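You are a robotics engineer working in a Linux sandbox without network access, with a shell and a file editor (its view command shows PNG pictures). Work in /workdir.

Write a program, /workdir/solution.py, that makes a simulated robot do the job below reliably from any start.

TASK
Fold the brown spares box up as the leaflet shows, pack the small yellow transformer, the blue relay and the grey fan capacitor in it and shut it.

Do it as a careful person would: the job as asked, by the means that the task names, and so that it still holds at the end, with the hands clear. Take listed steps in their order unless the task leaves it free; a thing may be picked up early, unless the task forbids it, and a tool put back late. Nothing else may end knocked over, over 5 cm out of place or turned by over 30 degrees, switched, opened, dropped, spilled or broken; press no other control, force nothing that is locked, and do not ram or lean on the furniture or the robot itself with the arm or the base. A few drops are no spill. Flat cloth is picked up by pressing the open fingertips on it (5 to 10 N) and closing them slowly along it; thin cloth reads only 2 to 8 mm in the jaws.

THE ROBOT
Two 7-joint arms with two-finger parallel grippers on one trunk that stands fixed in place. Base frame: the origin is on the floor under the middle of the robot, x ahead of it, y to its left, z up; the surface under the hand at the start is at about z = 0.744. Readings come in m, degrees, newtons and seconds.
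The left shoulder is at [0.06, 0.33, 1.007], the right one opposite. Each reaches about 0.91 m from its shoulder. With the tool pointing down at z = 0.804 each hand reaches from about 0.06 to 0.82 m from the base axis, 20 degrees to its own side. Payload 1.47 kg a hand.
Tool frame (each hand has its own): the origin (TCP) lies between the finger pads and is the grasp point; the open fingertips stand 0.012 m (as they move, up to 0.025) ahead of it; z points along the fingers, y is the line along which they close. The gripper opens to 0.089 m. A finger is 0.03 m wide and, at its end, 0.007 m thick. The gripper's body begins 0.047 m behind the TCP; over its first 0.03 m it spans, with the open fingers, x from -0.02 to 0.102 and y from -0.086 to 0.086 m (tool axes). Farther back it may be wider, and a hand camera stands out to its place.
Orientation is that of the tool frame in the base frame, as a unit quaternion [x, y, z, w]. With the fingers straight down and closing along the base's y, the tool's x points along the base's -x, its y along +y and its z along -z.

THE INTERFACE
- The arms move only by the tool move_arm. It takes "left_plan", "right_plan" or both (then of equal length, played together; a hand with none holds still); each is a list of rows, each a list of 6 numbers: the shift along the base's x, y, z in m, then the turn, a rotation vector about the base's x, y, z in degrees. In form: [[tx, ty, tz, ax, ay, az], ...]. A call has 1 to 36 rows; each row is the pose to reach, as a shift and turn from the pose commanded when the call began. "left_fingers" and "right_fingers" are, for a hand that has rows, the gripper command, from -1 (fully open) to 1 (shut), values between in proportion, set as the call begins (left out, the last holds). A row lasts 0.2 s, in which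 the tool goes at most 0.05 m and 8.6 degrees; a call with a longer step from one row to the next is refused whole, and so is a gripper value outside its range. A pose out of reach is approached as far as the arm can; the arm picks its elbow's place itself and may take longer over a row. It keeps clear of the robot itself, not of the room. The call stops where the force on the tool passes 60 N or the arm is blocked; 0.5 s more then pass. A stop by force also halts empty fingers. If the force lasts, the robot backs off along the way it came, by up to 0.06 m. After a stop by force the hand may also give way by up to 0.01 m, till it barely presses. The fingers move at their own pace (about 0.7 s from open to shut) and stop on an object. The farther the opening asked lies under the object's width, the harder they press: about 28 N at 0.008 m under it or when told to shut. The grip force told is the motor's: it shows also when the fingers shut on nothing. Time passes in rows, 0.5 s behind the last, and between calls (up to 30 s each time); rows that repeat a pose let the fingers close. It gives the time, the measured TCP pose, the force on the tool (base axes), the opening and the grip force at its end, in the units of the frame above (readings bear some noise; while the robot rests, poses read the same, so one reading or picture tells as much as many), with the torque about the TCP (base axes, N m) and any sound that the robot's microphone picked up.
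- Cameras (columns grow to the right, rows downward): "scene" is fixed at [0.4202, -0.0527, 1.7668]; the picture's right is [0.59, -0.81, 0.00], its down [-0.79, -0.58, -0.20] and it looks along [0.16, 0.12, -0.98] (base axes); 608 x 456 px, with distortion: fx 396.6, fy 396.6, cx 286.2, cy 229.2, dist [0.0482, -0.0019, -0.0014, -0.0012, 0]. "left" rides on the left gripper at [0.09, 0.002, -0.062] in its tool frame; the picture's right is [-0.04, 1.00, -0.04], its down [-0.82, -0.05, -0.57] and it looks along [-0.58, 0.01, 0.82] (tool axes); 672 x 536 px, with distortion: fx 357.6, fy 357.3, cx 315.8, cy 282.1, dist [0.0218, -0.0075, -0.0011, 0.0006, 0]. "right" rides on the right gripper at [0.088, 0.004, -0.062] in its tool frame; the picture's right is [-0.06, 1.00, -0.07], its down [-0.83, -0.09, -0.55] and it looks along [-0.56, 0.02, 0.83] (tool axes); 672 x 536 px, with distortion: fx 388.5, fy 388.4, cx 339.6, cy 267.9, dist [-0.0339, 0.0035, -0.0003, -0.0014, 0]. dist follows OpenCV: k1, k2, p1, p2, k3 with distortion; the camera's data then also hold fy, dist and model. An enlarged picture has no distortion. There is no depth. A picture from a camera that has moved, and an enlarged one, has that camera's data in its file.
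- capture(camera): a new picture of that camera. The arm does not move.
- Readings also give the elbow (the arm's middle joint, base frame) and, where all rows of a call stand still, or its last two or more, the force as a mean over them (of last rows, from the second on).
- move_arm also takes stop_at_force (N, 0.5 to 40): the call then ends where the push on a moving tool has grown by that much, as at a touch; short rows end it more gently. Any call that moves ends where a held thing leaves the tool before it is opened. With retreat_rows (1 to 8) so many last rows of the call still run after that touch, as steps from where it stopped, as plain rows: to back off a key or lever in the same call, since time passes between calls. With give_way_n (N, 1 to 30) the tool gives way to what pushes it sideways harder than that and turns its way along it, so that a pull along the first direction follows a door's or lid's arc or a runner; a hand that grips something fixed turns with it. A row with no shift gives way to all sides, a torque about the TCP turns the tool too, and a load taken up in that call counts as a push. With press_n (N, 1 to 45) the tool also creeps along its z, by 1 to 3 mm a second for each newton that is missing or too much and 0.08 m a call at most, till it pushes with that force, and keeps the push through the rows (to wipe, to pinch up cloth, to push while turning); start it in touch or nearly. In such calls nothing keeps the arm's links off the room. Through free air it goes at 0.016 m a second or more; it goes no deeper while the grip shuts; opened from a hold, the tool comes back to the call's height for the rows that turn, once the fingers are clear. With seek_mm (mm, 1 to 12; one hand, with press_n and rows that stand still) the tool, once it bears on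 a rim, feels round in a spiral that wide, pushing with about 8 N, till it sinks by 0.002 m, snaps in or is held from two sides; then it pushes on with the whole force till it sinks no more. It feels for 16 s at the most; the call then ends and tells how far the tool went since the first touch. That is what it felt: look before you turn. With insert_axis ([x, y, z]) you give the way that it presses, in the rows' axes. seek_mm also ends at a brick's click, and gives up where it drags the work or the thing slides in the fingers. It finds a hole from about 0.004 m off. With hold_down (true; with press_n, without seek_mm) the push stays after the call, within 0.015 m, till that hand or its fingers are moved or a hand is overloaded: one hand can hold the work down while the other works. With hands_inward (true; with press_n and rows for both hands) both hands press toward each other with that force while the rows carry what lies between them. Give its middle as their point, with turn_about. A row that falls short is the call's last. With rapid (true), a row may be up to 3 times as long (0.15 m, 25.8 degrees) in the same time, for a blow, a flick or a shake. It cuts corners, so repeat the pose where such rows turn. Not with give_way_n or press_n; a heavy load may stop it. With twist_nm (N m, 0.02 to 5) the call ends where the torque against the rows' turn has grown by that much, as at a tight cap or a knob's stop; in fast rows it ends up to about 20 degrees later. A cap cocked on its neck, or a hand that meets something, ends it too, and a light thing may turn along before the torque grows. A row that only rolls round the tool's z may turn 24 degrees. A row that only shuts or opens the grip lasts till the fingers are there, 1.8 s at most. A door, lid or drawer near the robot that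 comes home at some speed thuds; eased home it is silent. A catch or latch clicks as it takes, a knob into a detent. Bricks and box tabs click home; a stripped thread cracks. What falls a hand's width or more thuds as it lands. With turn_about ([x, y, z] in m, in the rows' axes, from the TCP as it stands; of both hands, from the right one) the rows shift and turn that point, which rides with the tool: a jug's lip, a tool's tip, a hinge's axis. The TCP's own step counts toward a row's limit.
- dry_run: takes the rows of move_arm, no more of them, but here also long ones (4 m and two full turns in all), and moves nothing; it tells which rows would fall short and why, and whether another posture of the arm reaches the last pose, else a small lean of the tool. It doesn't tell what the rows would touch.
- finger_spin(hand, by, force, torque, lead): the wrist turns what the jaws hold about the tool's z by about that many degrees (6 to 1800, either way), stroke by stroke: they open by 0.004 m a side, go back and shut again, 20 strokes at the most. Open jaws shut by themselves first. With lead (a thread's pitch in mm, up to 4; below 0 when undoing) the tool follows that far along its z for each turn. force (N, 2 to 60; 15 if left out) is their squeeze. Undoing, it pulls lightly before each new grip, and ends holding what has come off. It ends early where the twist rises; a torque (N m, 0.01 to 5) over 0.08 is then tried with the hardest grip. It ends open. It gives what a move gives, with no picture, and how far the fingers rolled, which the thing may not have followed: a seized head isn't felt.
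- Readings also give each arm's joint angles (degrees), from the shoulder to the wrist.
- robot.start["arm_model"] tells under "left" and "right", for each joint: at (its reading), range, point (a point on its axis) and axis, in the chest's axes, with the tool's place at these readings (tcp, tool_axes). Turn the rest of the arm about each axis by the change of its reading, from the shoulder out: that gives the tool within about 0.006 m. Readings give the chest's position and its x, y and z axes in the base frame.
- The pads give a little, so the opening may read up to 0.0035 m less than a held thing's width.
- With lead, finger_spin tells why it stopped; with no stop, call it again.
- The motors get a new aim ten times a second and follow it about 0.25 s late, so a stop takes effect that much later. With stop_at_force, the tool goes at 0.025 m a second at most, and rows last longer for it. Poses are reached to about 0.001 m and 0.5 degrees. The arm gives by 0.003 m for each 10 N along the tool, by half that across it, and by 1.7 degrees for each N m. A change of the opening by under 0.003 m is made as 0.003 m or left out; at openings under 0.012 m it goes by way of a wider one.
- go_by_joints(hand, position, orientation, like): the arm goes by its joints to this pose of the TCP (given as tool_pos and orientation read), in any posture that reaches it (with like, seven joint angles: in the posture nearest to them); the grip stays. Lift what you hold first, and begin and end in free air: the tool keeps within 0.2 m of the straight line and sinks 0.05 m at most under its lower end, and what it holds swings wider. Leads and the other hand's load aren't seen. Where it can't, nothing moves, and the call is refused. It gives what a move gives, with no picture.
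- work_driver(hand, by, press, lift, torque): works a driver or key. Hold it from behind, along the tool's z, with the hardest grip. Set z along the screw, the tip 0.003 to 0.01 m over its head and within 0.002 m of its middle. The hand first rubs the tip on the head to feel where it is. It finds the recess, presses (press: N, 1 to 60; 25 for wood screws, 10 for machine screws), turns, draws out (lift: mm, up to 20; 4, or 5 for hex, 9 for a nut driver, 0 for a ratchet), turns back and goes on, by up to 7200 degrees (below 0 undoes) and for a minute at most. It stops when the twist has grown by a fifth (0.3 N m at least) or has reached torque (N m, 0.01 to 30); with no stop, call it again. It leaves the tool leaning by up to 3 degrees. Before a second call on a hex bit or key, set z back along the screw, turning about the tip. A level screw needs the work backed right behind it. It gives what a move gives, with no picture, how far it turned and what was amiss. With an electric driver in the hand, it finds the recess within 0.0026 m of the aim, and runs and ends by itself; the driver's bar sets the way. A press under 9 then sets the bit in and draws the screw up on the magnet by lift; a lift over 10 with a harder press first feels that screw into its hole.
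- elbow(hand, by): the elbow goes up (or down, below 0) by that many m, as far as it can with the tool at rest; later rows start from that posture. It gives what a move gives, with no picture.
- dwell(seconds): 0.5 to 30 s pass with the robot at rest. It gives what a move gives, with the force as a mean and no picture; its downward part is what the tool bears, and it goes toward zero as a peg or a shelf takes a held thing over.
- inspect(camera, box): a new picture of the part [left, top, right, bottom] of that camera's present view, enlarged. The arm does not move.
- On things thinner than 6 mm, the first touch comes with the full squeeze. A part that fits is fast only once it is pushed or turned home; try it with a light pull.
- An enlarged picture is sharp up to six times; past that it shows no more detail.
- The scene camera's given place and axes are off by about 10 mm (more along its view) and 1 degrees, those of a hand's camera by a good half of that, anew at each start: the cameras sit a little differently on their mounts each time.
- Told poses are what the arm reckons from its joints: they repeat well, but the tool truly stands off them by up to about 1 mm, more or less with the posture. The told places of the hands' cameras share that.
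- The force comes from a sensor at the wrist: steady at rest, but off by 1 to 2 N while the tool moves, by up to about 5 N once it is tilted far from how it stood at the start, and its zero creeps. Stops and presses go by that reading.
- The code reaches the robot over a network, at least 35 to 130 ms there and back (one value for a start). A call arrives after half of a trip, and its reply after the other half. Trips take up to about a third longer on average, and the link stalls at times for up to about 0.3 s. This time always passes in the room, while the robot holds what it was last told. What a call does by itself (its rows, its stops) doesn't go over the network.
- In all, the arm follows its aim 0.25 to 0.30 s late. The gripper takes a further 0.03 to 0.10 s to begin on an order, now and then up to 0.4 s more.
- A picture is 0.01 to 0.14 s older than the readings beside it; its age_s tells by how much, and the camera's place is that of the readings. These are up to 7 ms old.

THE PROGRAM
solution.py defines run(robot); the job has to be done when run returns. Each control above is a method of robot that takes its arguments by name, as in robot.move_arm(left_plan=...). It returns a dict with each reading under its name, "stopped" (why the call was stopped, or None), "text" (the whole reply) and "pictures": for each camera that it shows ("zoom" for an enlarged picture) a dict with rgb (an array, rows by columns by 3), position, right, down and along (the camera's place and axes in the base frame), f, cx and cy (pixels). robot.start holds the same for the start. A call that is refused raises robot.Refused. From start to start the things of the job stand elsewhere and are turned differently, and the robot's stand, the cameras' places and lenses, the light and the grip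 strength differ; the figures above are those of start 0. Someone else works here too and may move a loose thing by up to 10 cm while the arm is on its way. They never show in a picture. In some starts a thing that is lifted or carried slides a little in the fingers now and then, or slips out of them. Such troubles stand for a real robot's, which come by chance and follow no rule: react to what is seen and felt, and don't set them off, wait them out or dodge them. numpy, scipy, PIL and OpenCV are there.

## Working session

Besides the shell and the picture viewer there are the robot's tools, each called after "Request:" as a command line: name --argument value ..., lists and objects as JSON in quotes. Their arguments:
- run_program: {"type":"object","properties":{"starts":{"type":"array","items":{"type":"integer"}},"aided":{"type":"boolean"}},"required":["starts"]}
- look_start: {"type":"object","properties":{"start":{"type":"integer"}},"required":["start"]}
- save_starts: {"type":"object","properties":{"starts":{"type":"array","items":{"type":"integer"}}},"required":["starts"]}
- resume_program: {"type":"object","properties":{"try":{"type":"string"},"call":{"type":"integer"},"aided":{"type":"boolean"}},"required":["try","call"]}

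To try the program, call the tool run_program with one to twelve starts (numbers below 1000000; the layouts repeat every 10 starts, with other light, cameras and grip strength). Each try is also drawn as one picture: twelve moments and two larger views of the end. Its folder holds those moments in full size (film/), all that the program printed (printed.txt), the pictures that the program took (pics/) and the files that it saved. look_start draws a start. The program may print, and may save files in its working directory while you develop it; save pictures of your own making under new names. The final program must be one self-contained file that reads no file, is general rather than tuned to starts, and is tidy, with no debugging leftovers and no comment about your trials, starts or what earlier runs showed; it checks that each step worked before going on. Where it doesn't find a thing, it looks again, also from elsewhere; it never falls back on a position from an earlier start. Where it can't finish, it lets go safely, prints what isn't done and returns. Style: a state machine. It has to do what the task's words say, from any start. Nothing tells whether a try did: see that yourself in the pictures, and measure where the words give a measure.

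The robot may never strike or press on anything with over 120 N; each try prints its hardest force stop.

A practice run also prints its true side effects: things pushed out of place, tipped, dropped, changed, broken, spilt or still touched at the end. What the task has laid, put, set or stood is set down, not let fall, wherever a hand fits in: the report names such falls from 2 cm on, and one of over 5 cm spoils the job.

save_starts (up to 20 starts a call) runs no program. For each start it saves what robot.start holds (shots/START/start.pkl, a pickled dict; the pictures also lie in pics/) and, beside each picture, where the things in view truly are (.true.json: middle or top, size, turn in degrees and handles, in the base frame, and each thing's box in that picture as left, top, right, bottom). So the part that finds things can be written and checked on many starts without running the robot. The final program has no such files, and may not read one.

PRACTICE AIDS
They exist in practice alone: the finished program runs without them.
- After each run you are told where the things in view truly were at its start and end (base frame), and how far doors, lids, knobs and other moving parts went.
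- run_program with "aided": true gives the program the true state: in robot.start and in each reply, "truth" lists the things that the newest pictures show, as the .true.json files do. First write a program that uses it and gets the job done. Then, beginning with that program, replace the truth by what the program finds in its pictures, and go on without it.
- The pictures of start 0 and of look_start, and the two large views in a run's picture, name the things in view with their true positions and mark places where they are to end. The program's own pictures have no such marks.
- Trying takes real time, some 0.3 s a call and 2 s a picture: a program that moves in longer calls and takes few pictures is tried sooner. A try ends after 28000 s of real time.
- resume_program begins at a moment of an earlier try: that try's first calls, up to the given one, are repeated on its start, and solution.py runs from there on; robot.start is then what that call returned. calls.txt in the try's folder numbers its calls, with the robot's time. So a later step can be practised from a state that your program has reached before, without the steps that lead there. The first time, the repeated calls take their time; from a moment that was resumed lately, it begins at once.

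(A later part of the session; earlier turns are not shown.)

View /workdir/tmp/ver_080_open.png

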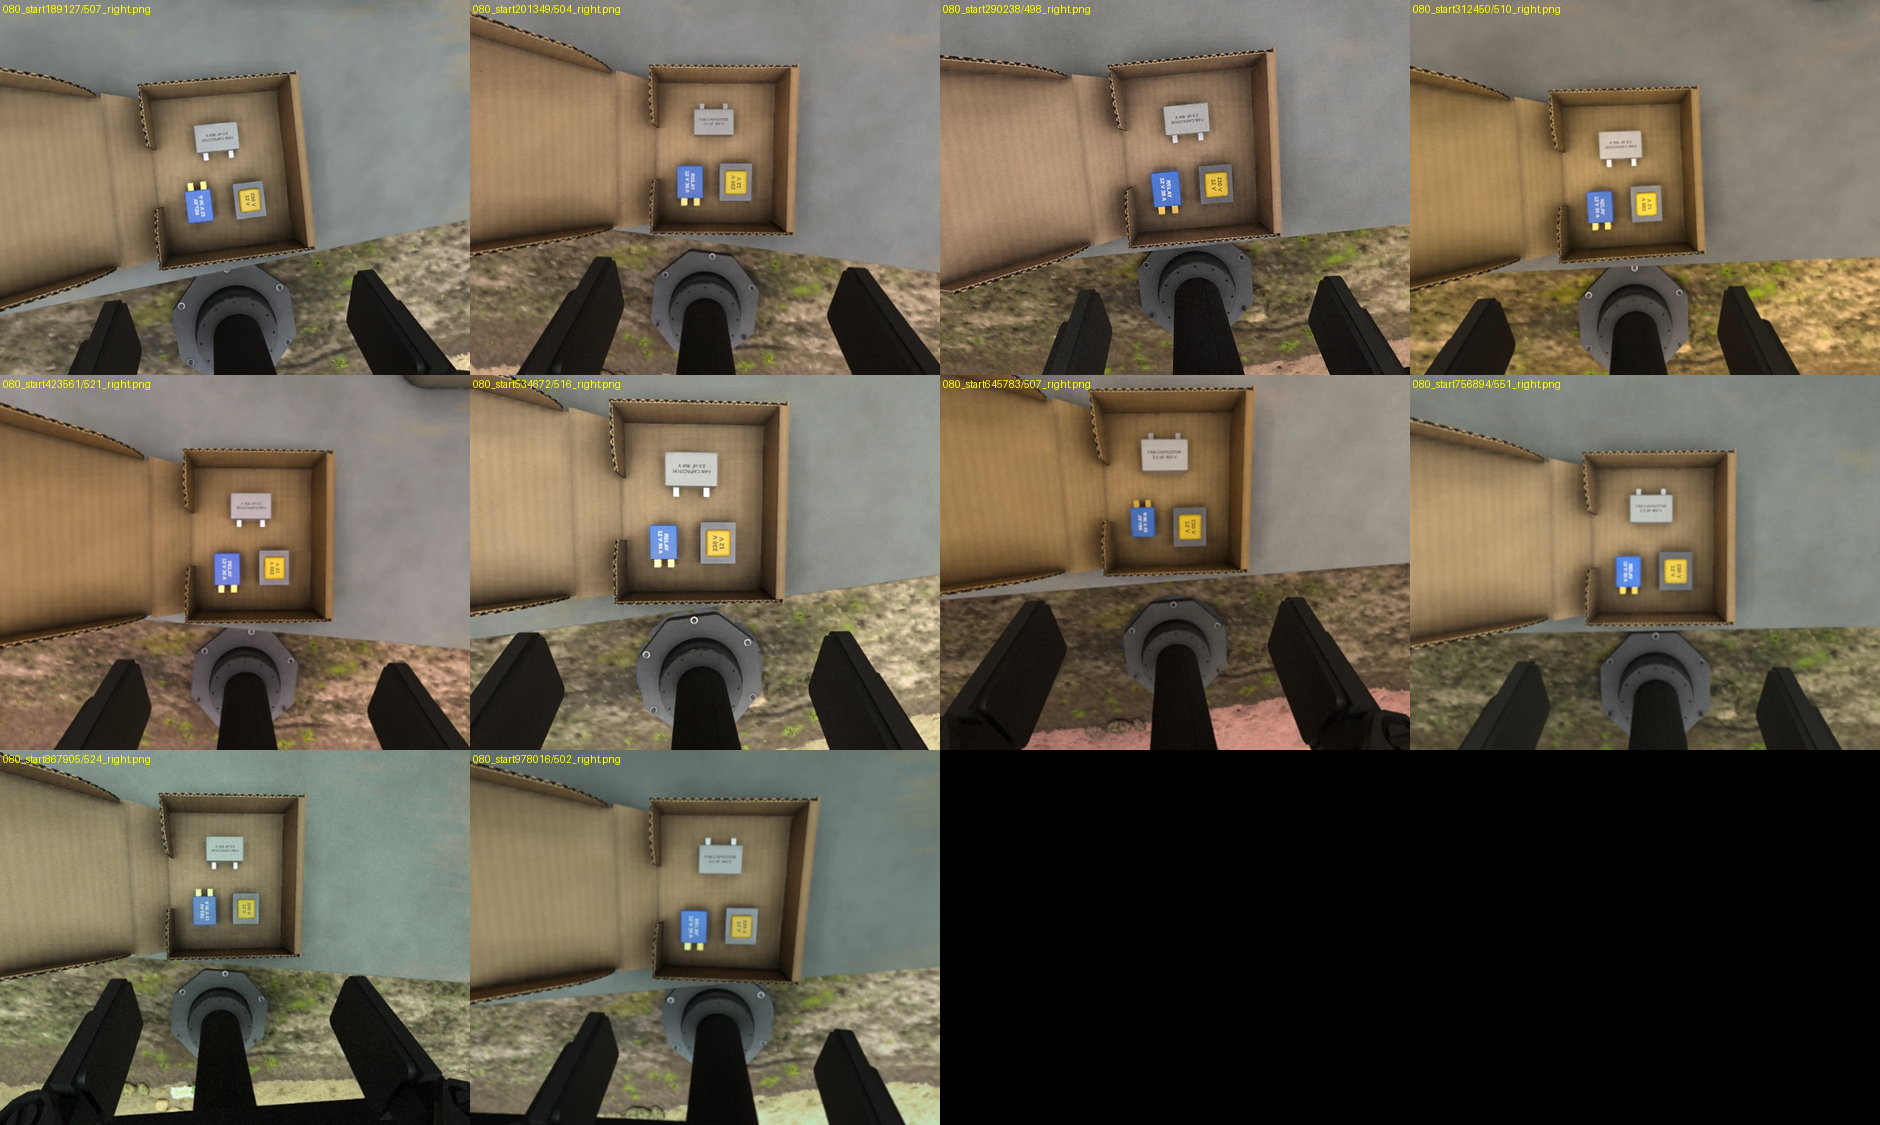

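View /workdir/tmp/ver_080_shut.png

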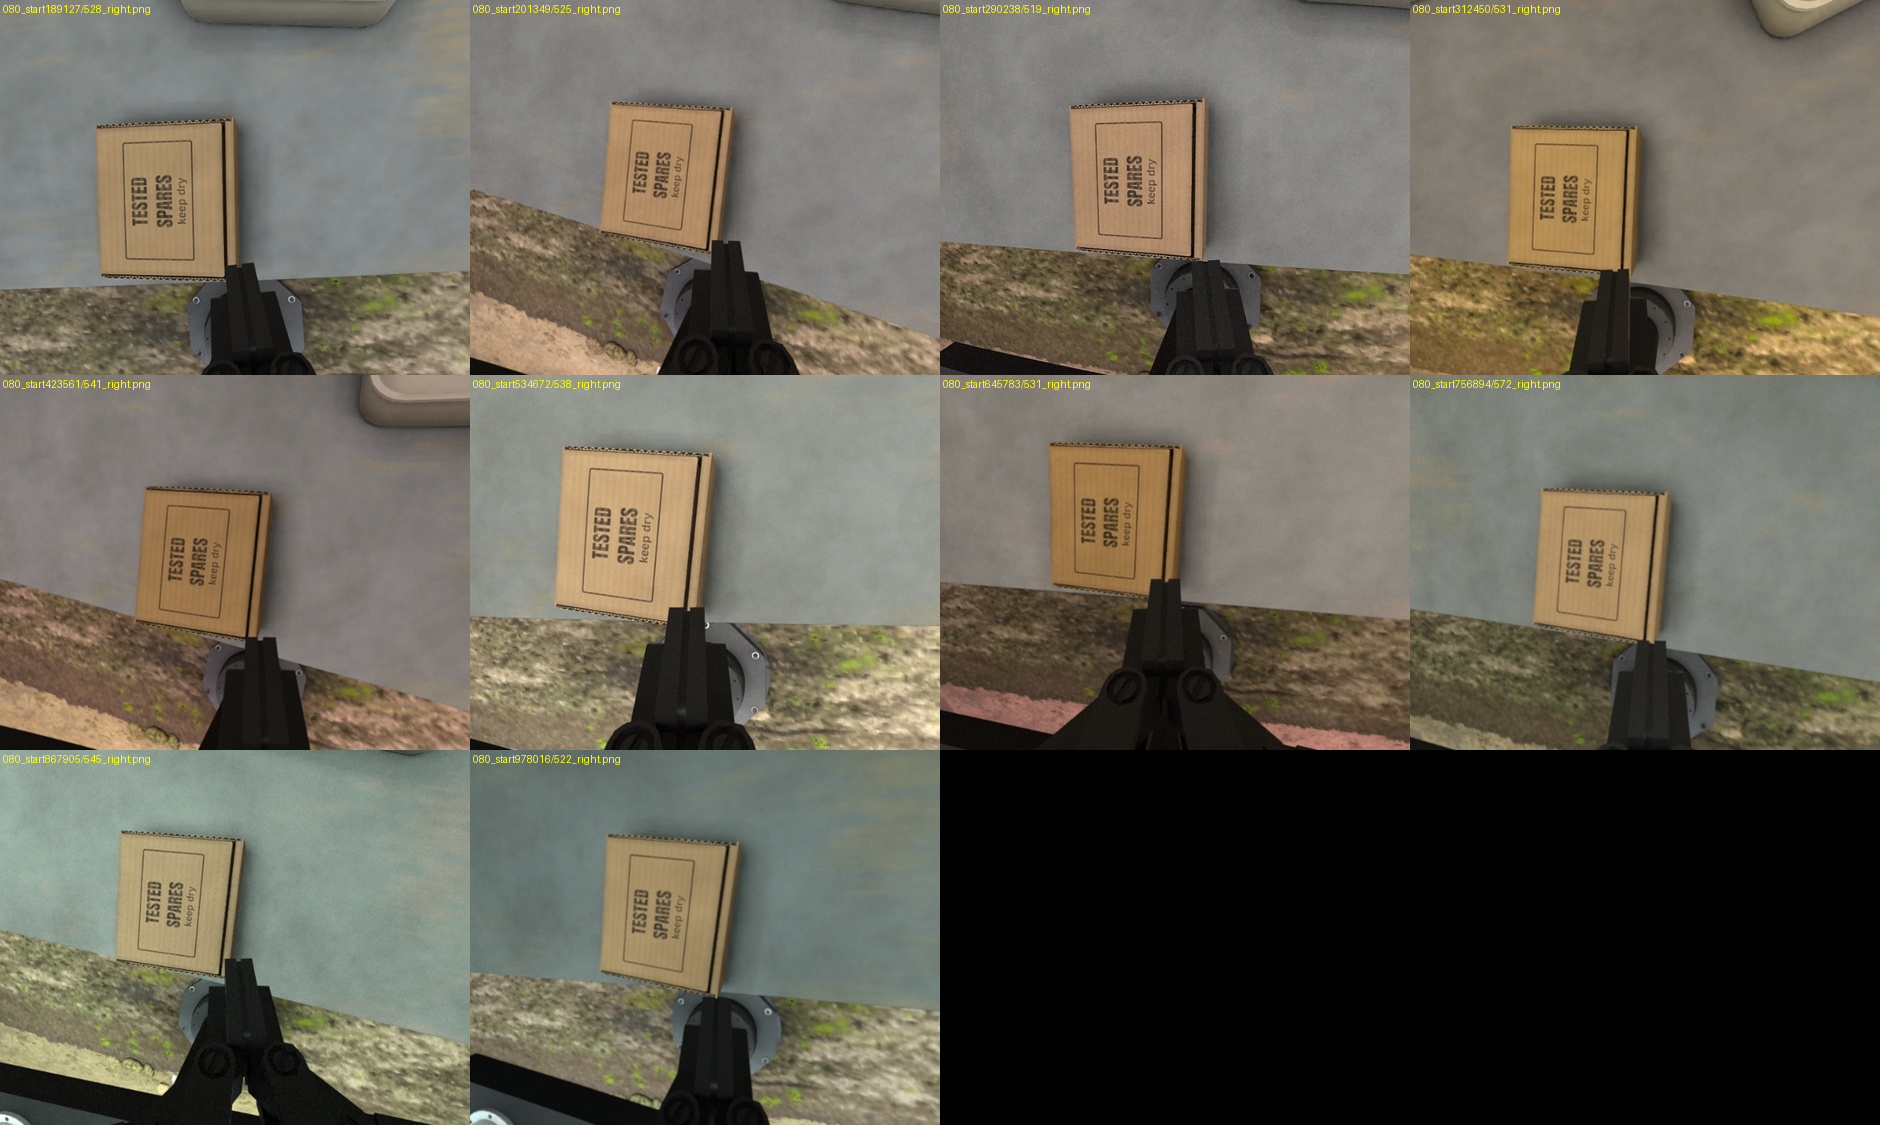

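```bash
cd /workdir; cmp solution.py tmp/final_v4.py && echo same; grep -c "left the tool" runs/0{67,70,78,80}_*/printed.txt | grep -v ':0'; python3 - <<'E'
import cv2,glob,os,numpy as np
top=cv2.imread('tmp/ver_070_open.png'); top=cv2.resize(top,(1000,600),interpolation=cv2.INTER_AREA)
F=sorted(glob.glob('runs/080_start756894/pics/*_right.png'))[4:][1::2][:15]; ims=[]
for f in F:
    im=cv2.resize(cv2.imread(f),(200,160),interpolation=cv2.INTER_AREA); cv2.putText(im,os.path.basename(f)[:3],(2,14),0,.5,(0,255,255),1); ims.append(im)
cv2.imwrite('tmp/last_check.png',np.vstack([top]+[np.hstack(ims[i:i+5]) for i in (0,5,10)]))
E
```

```text
same
runs/067_start103/printed.txt:1
runs/067_start106/printed.txt:1
runs/070_start2809/printed.txt:2
runs/070_start3765/printed.txt:1
runs/078_start11230/printed.txt:2
runs/078_start55674/printed.txt:1
```

View /workdir/tmp/last_check.png

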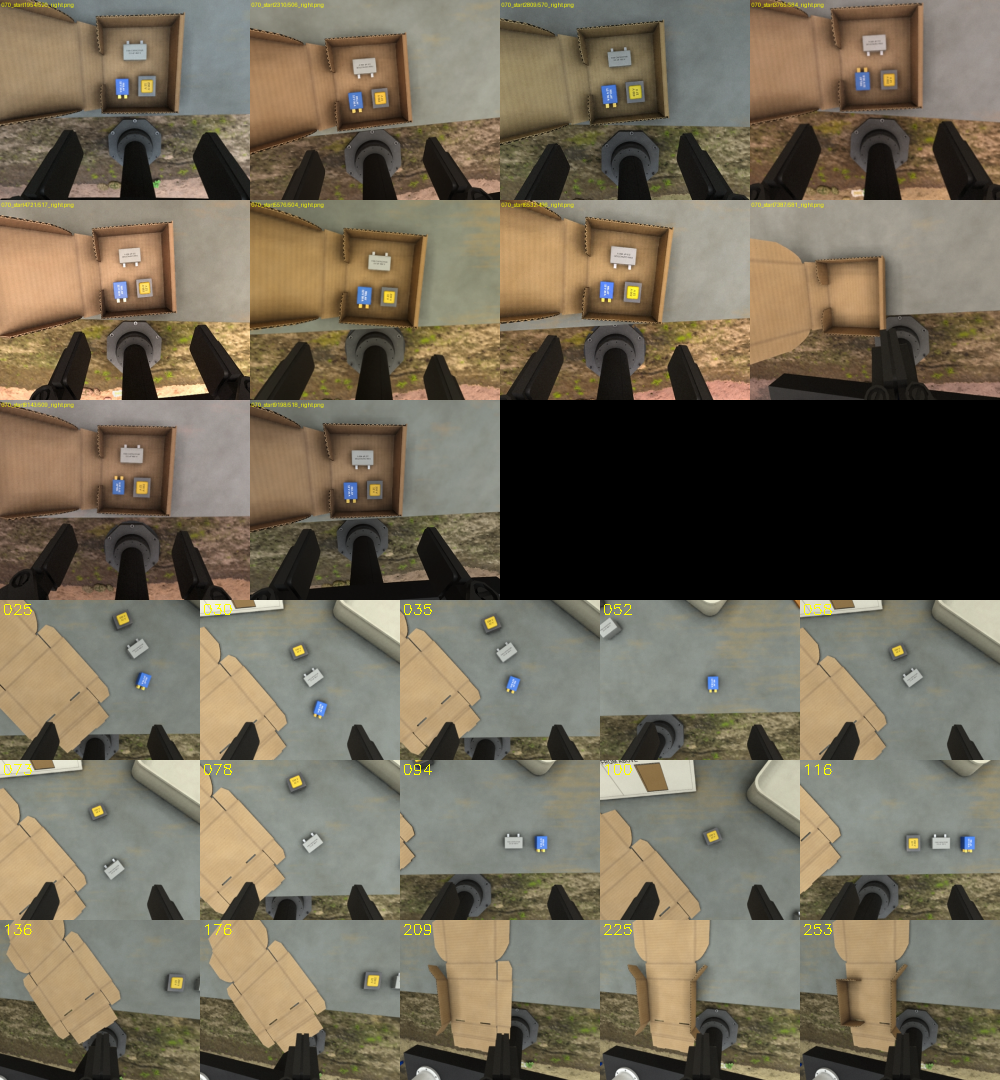

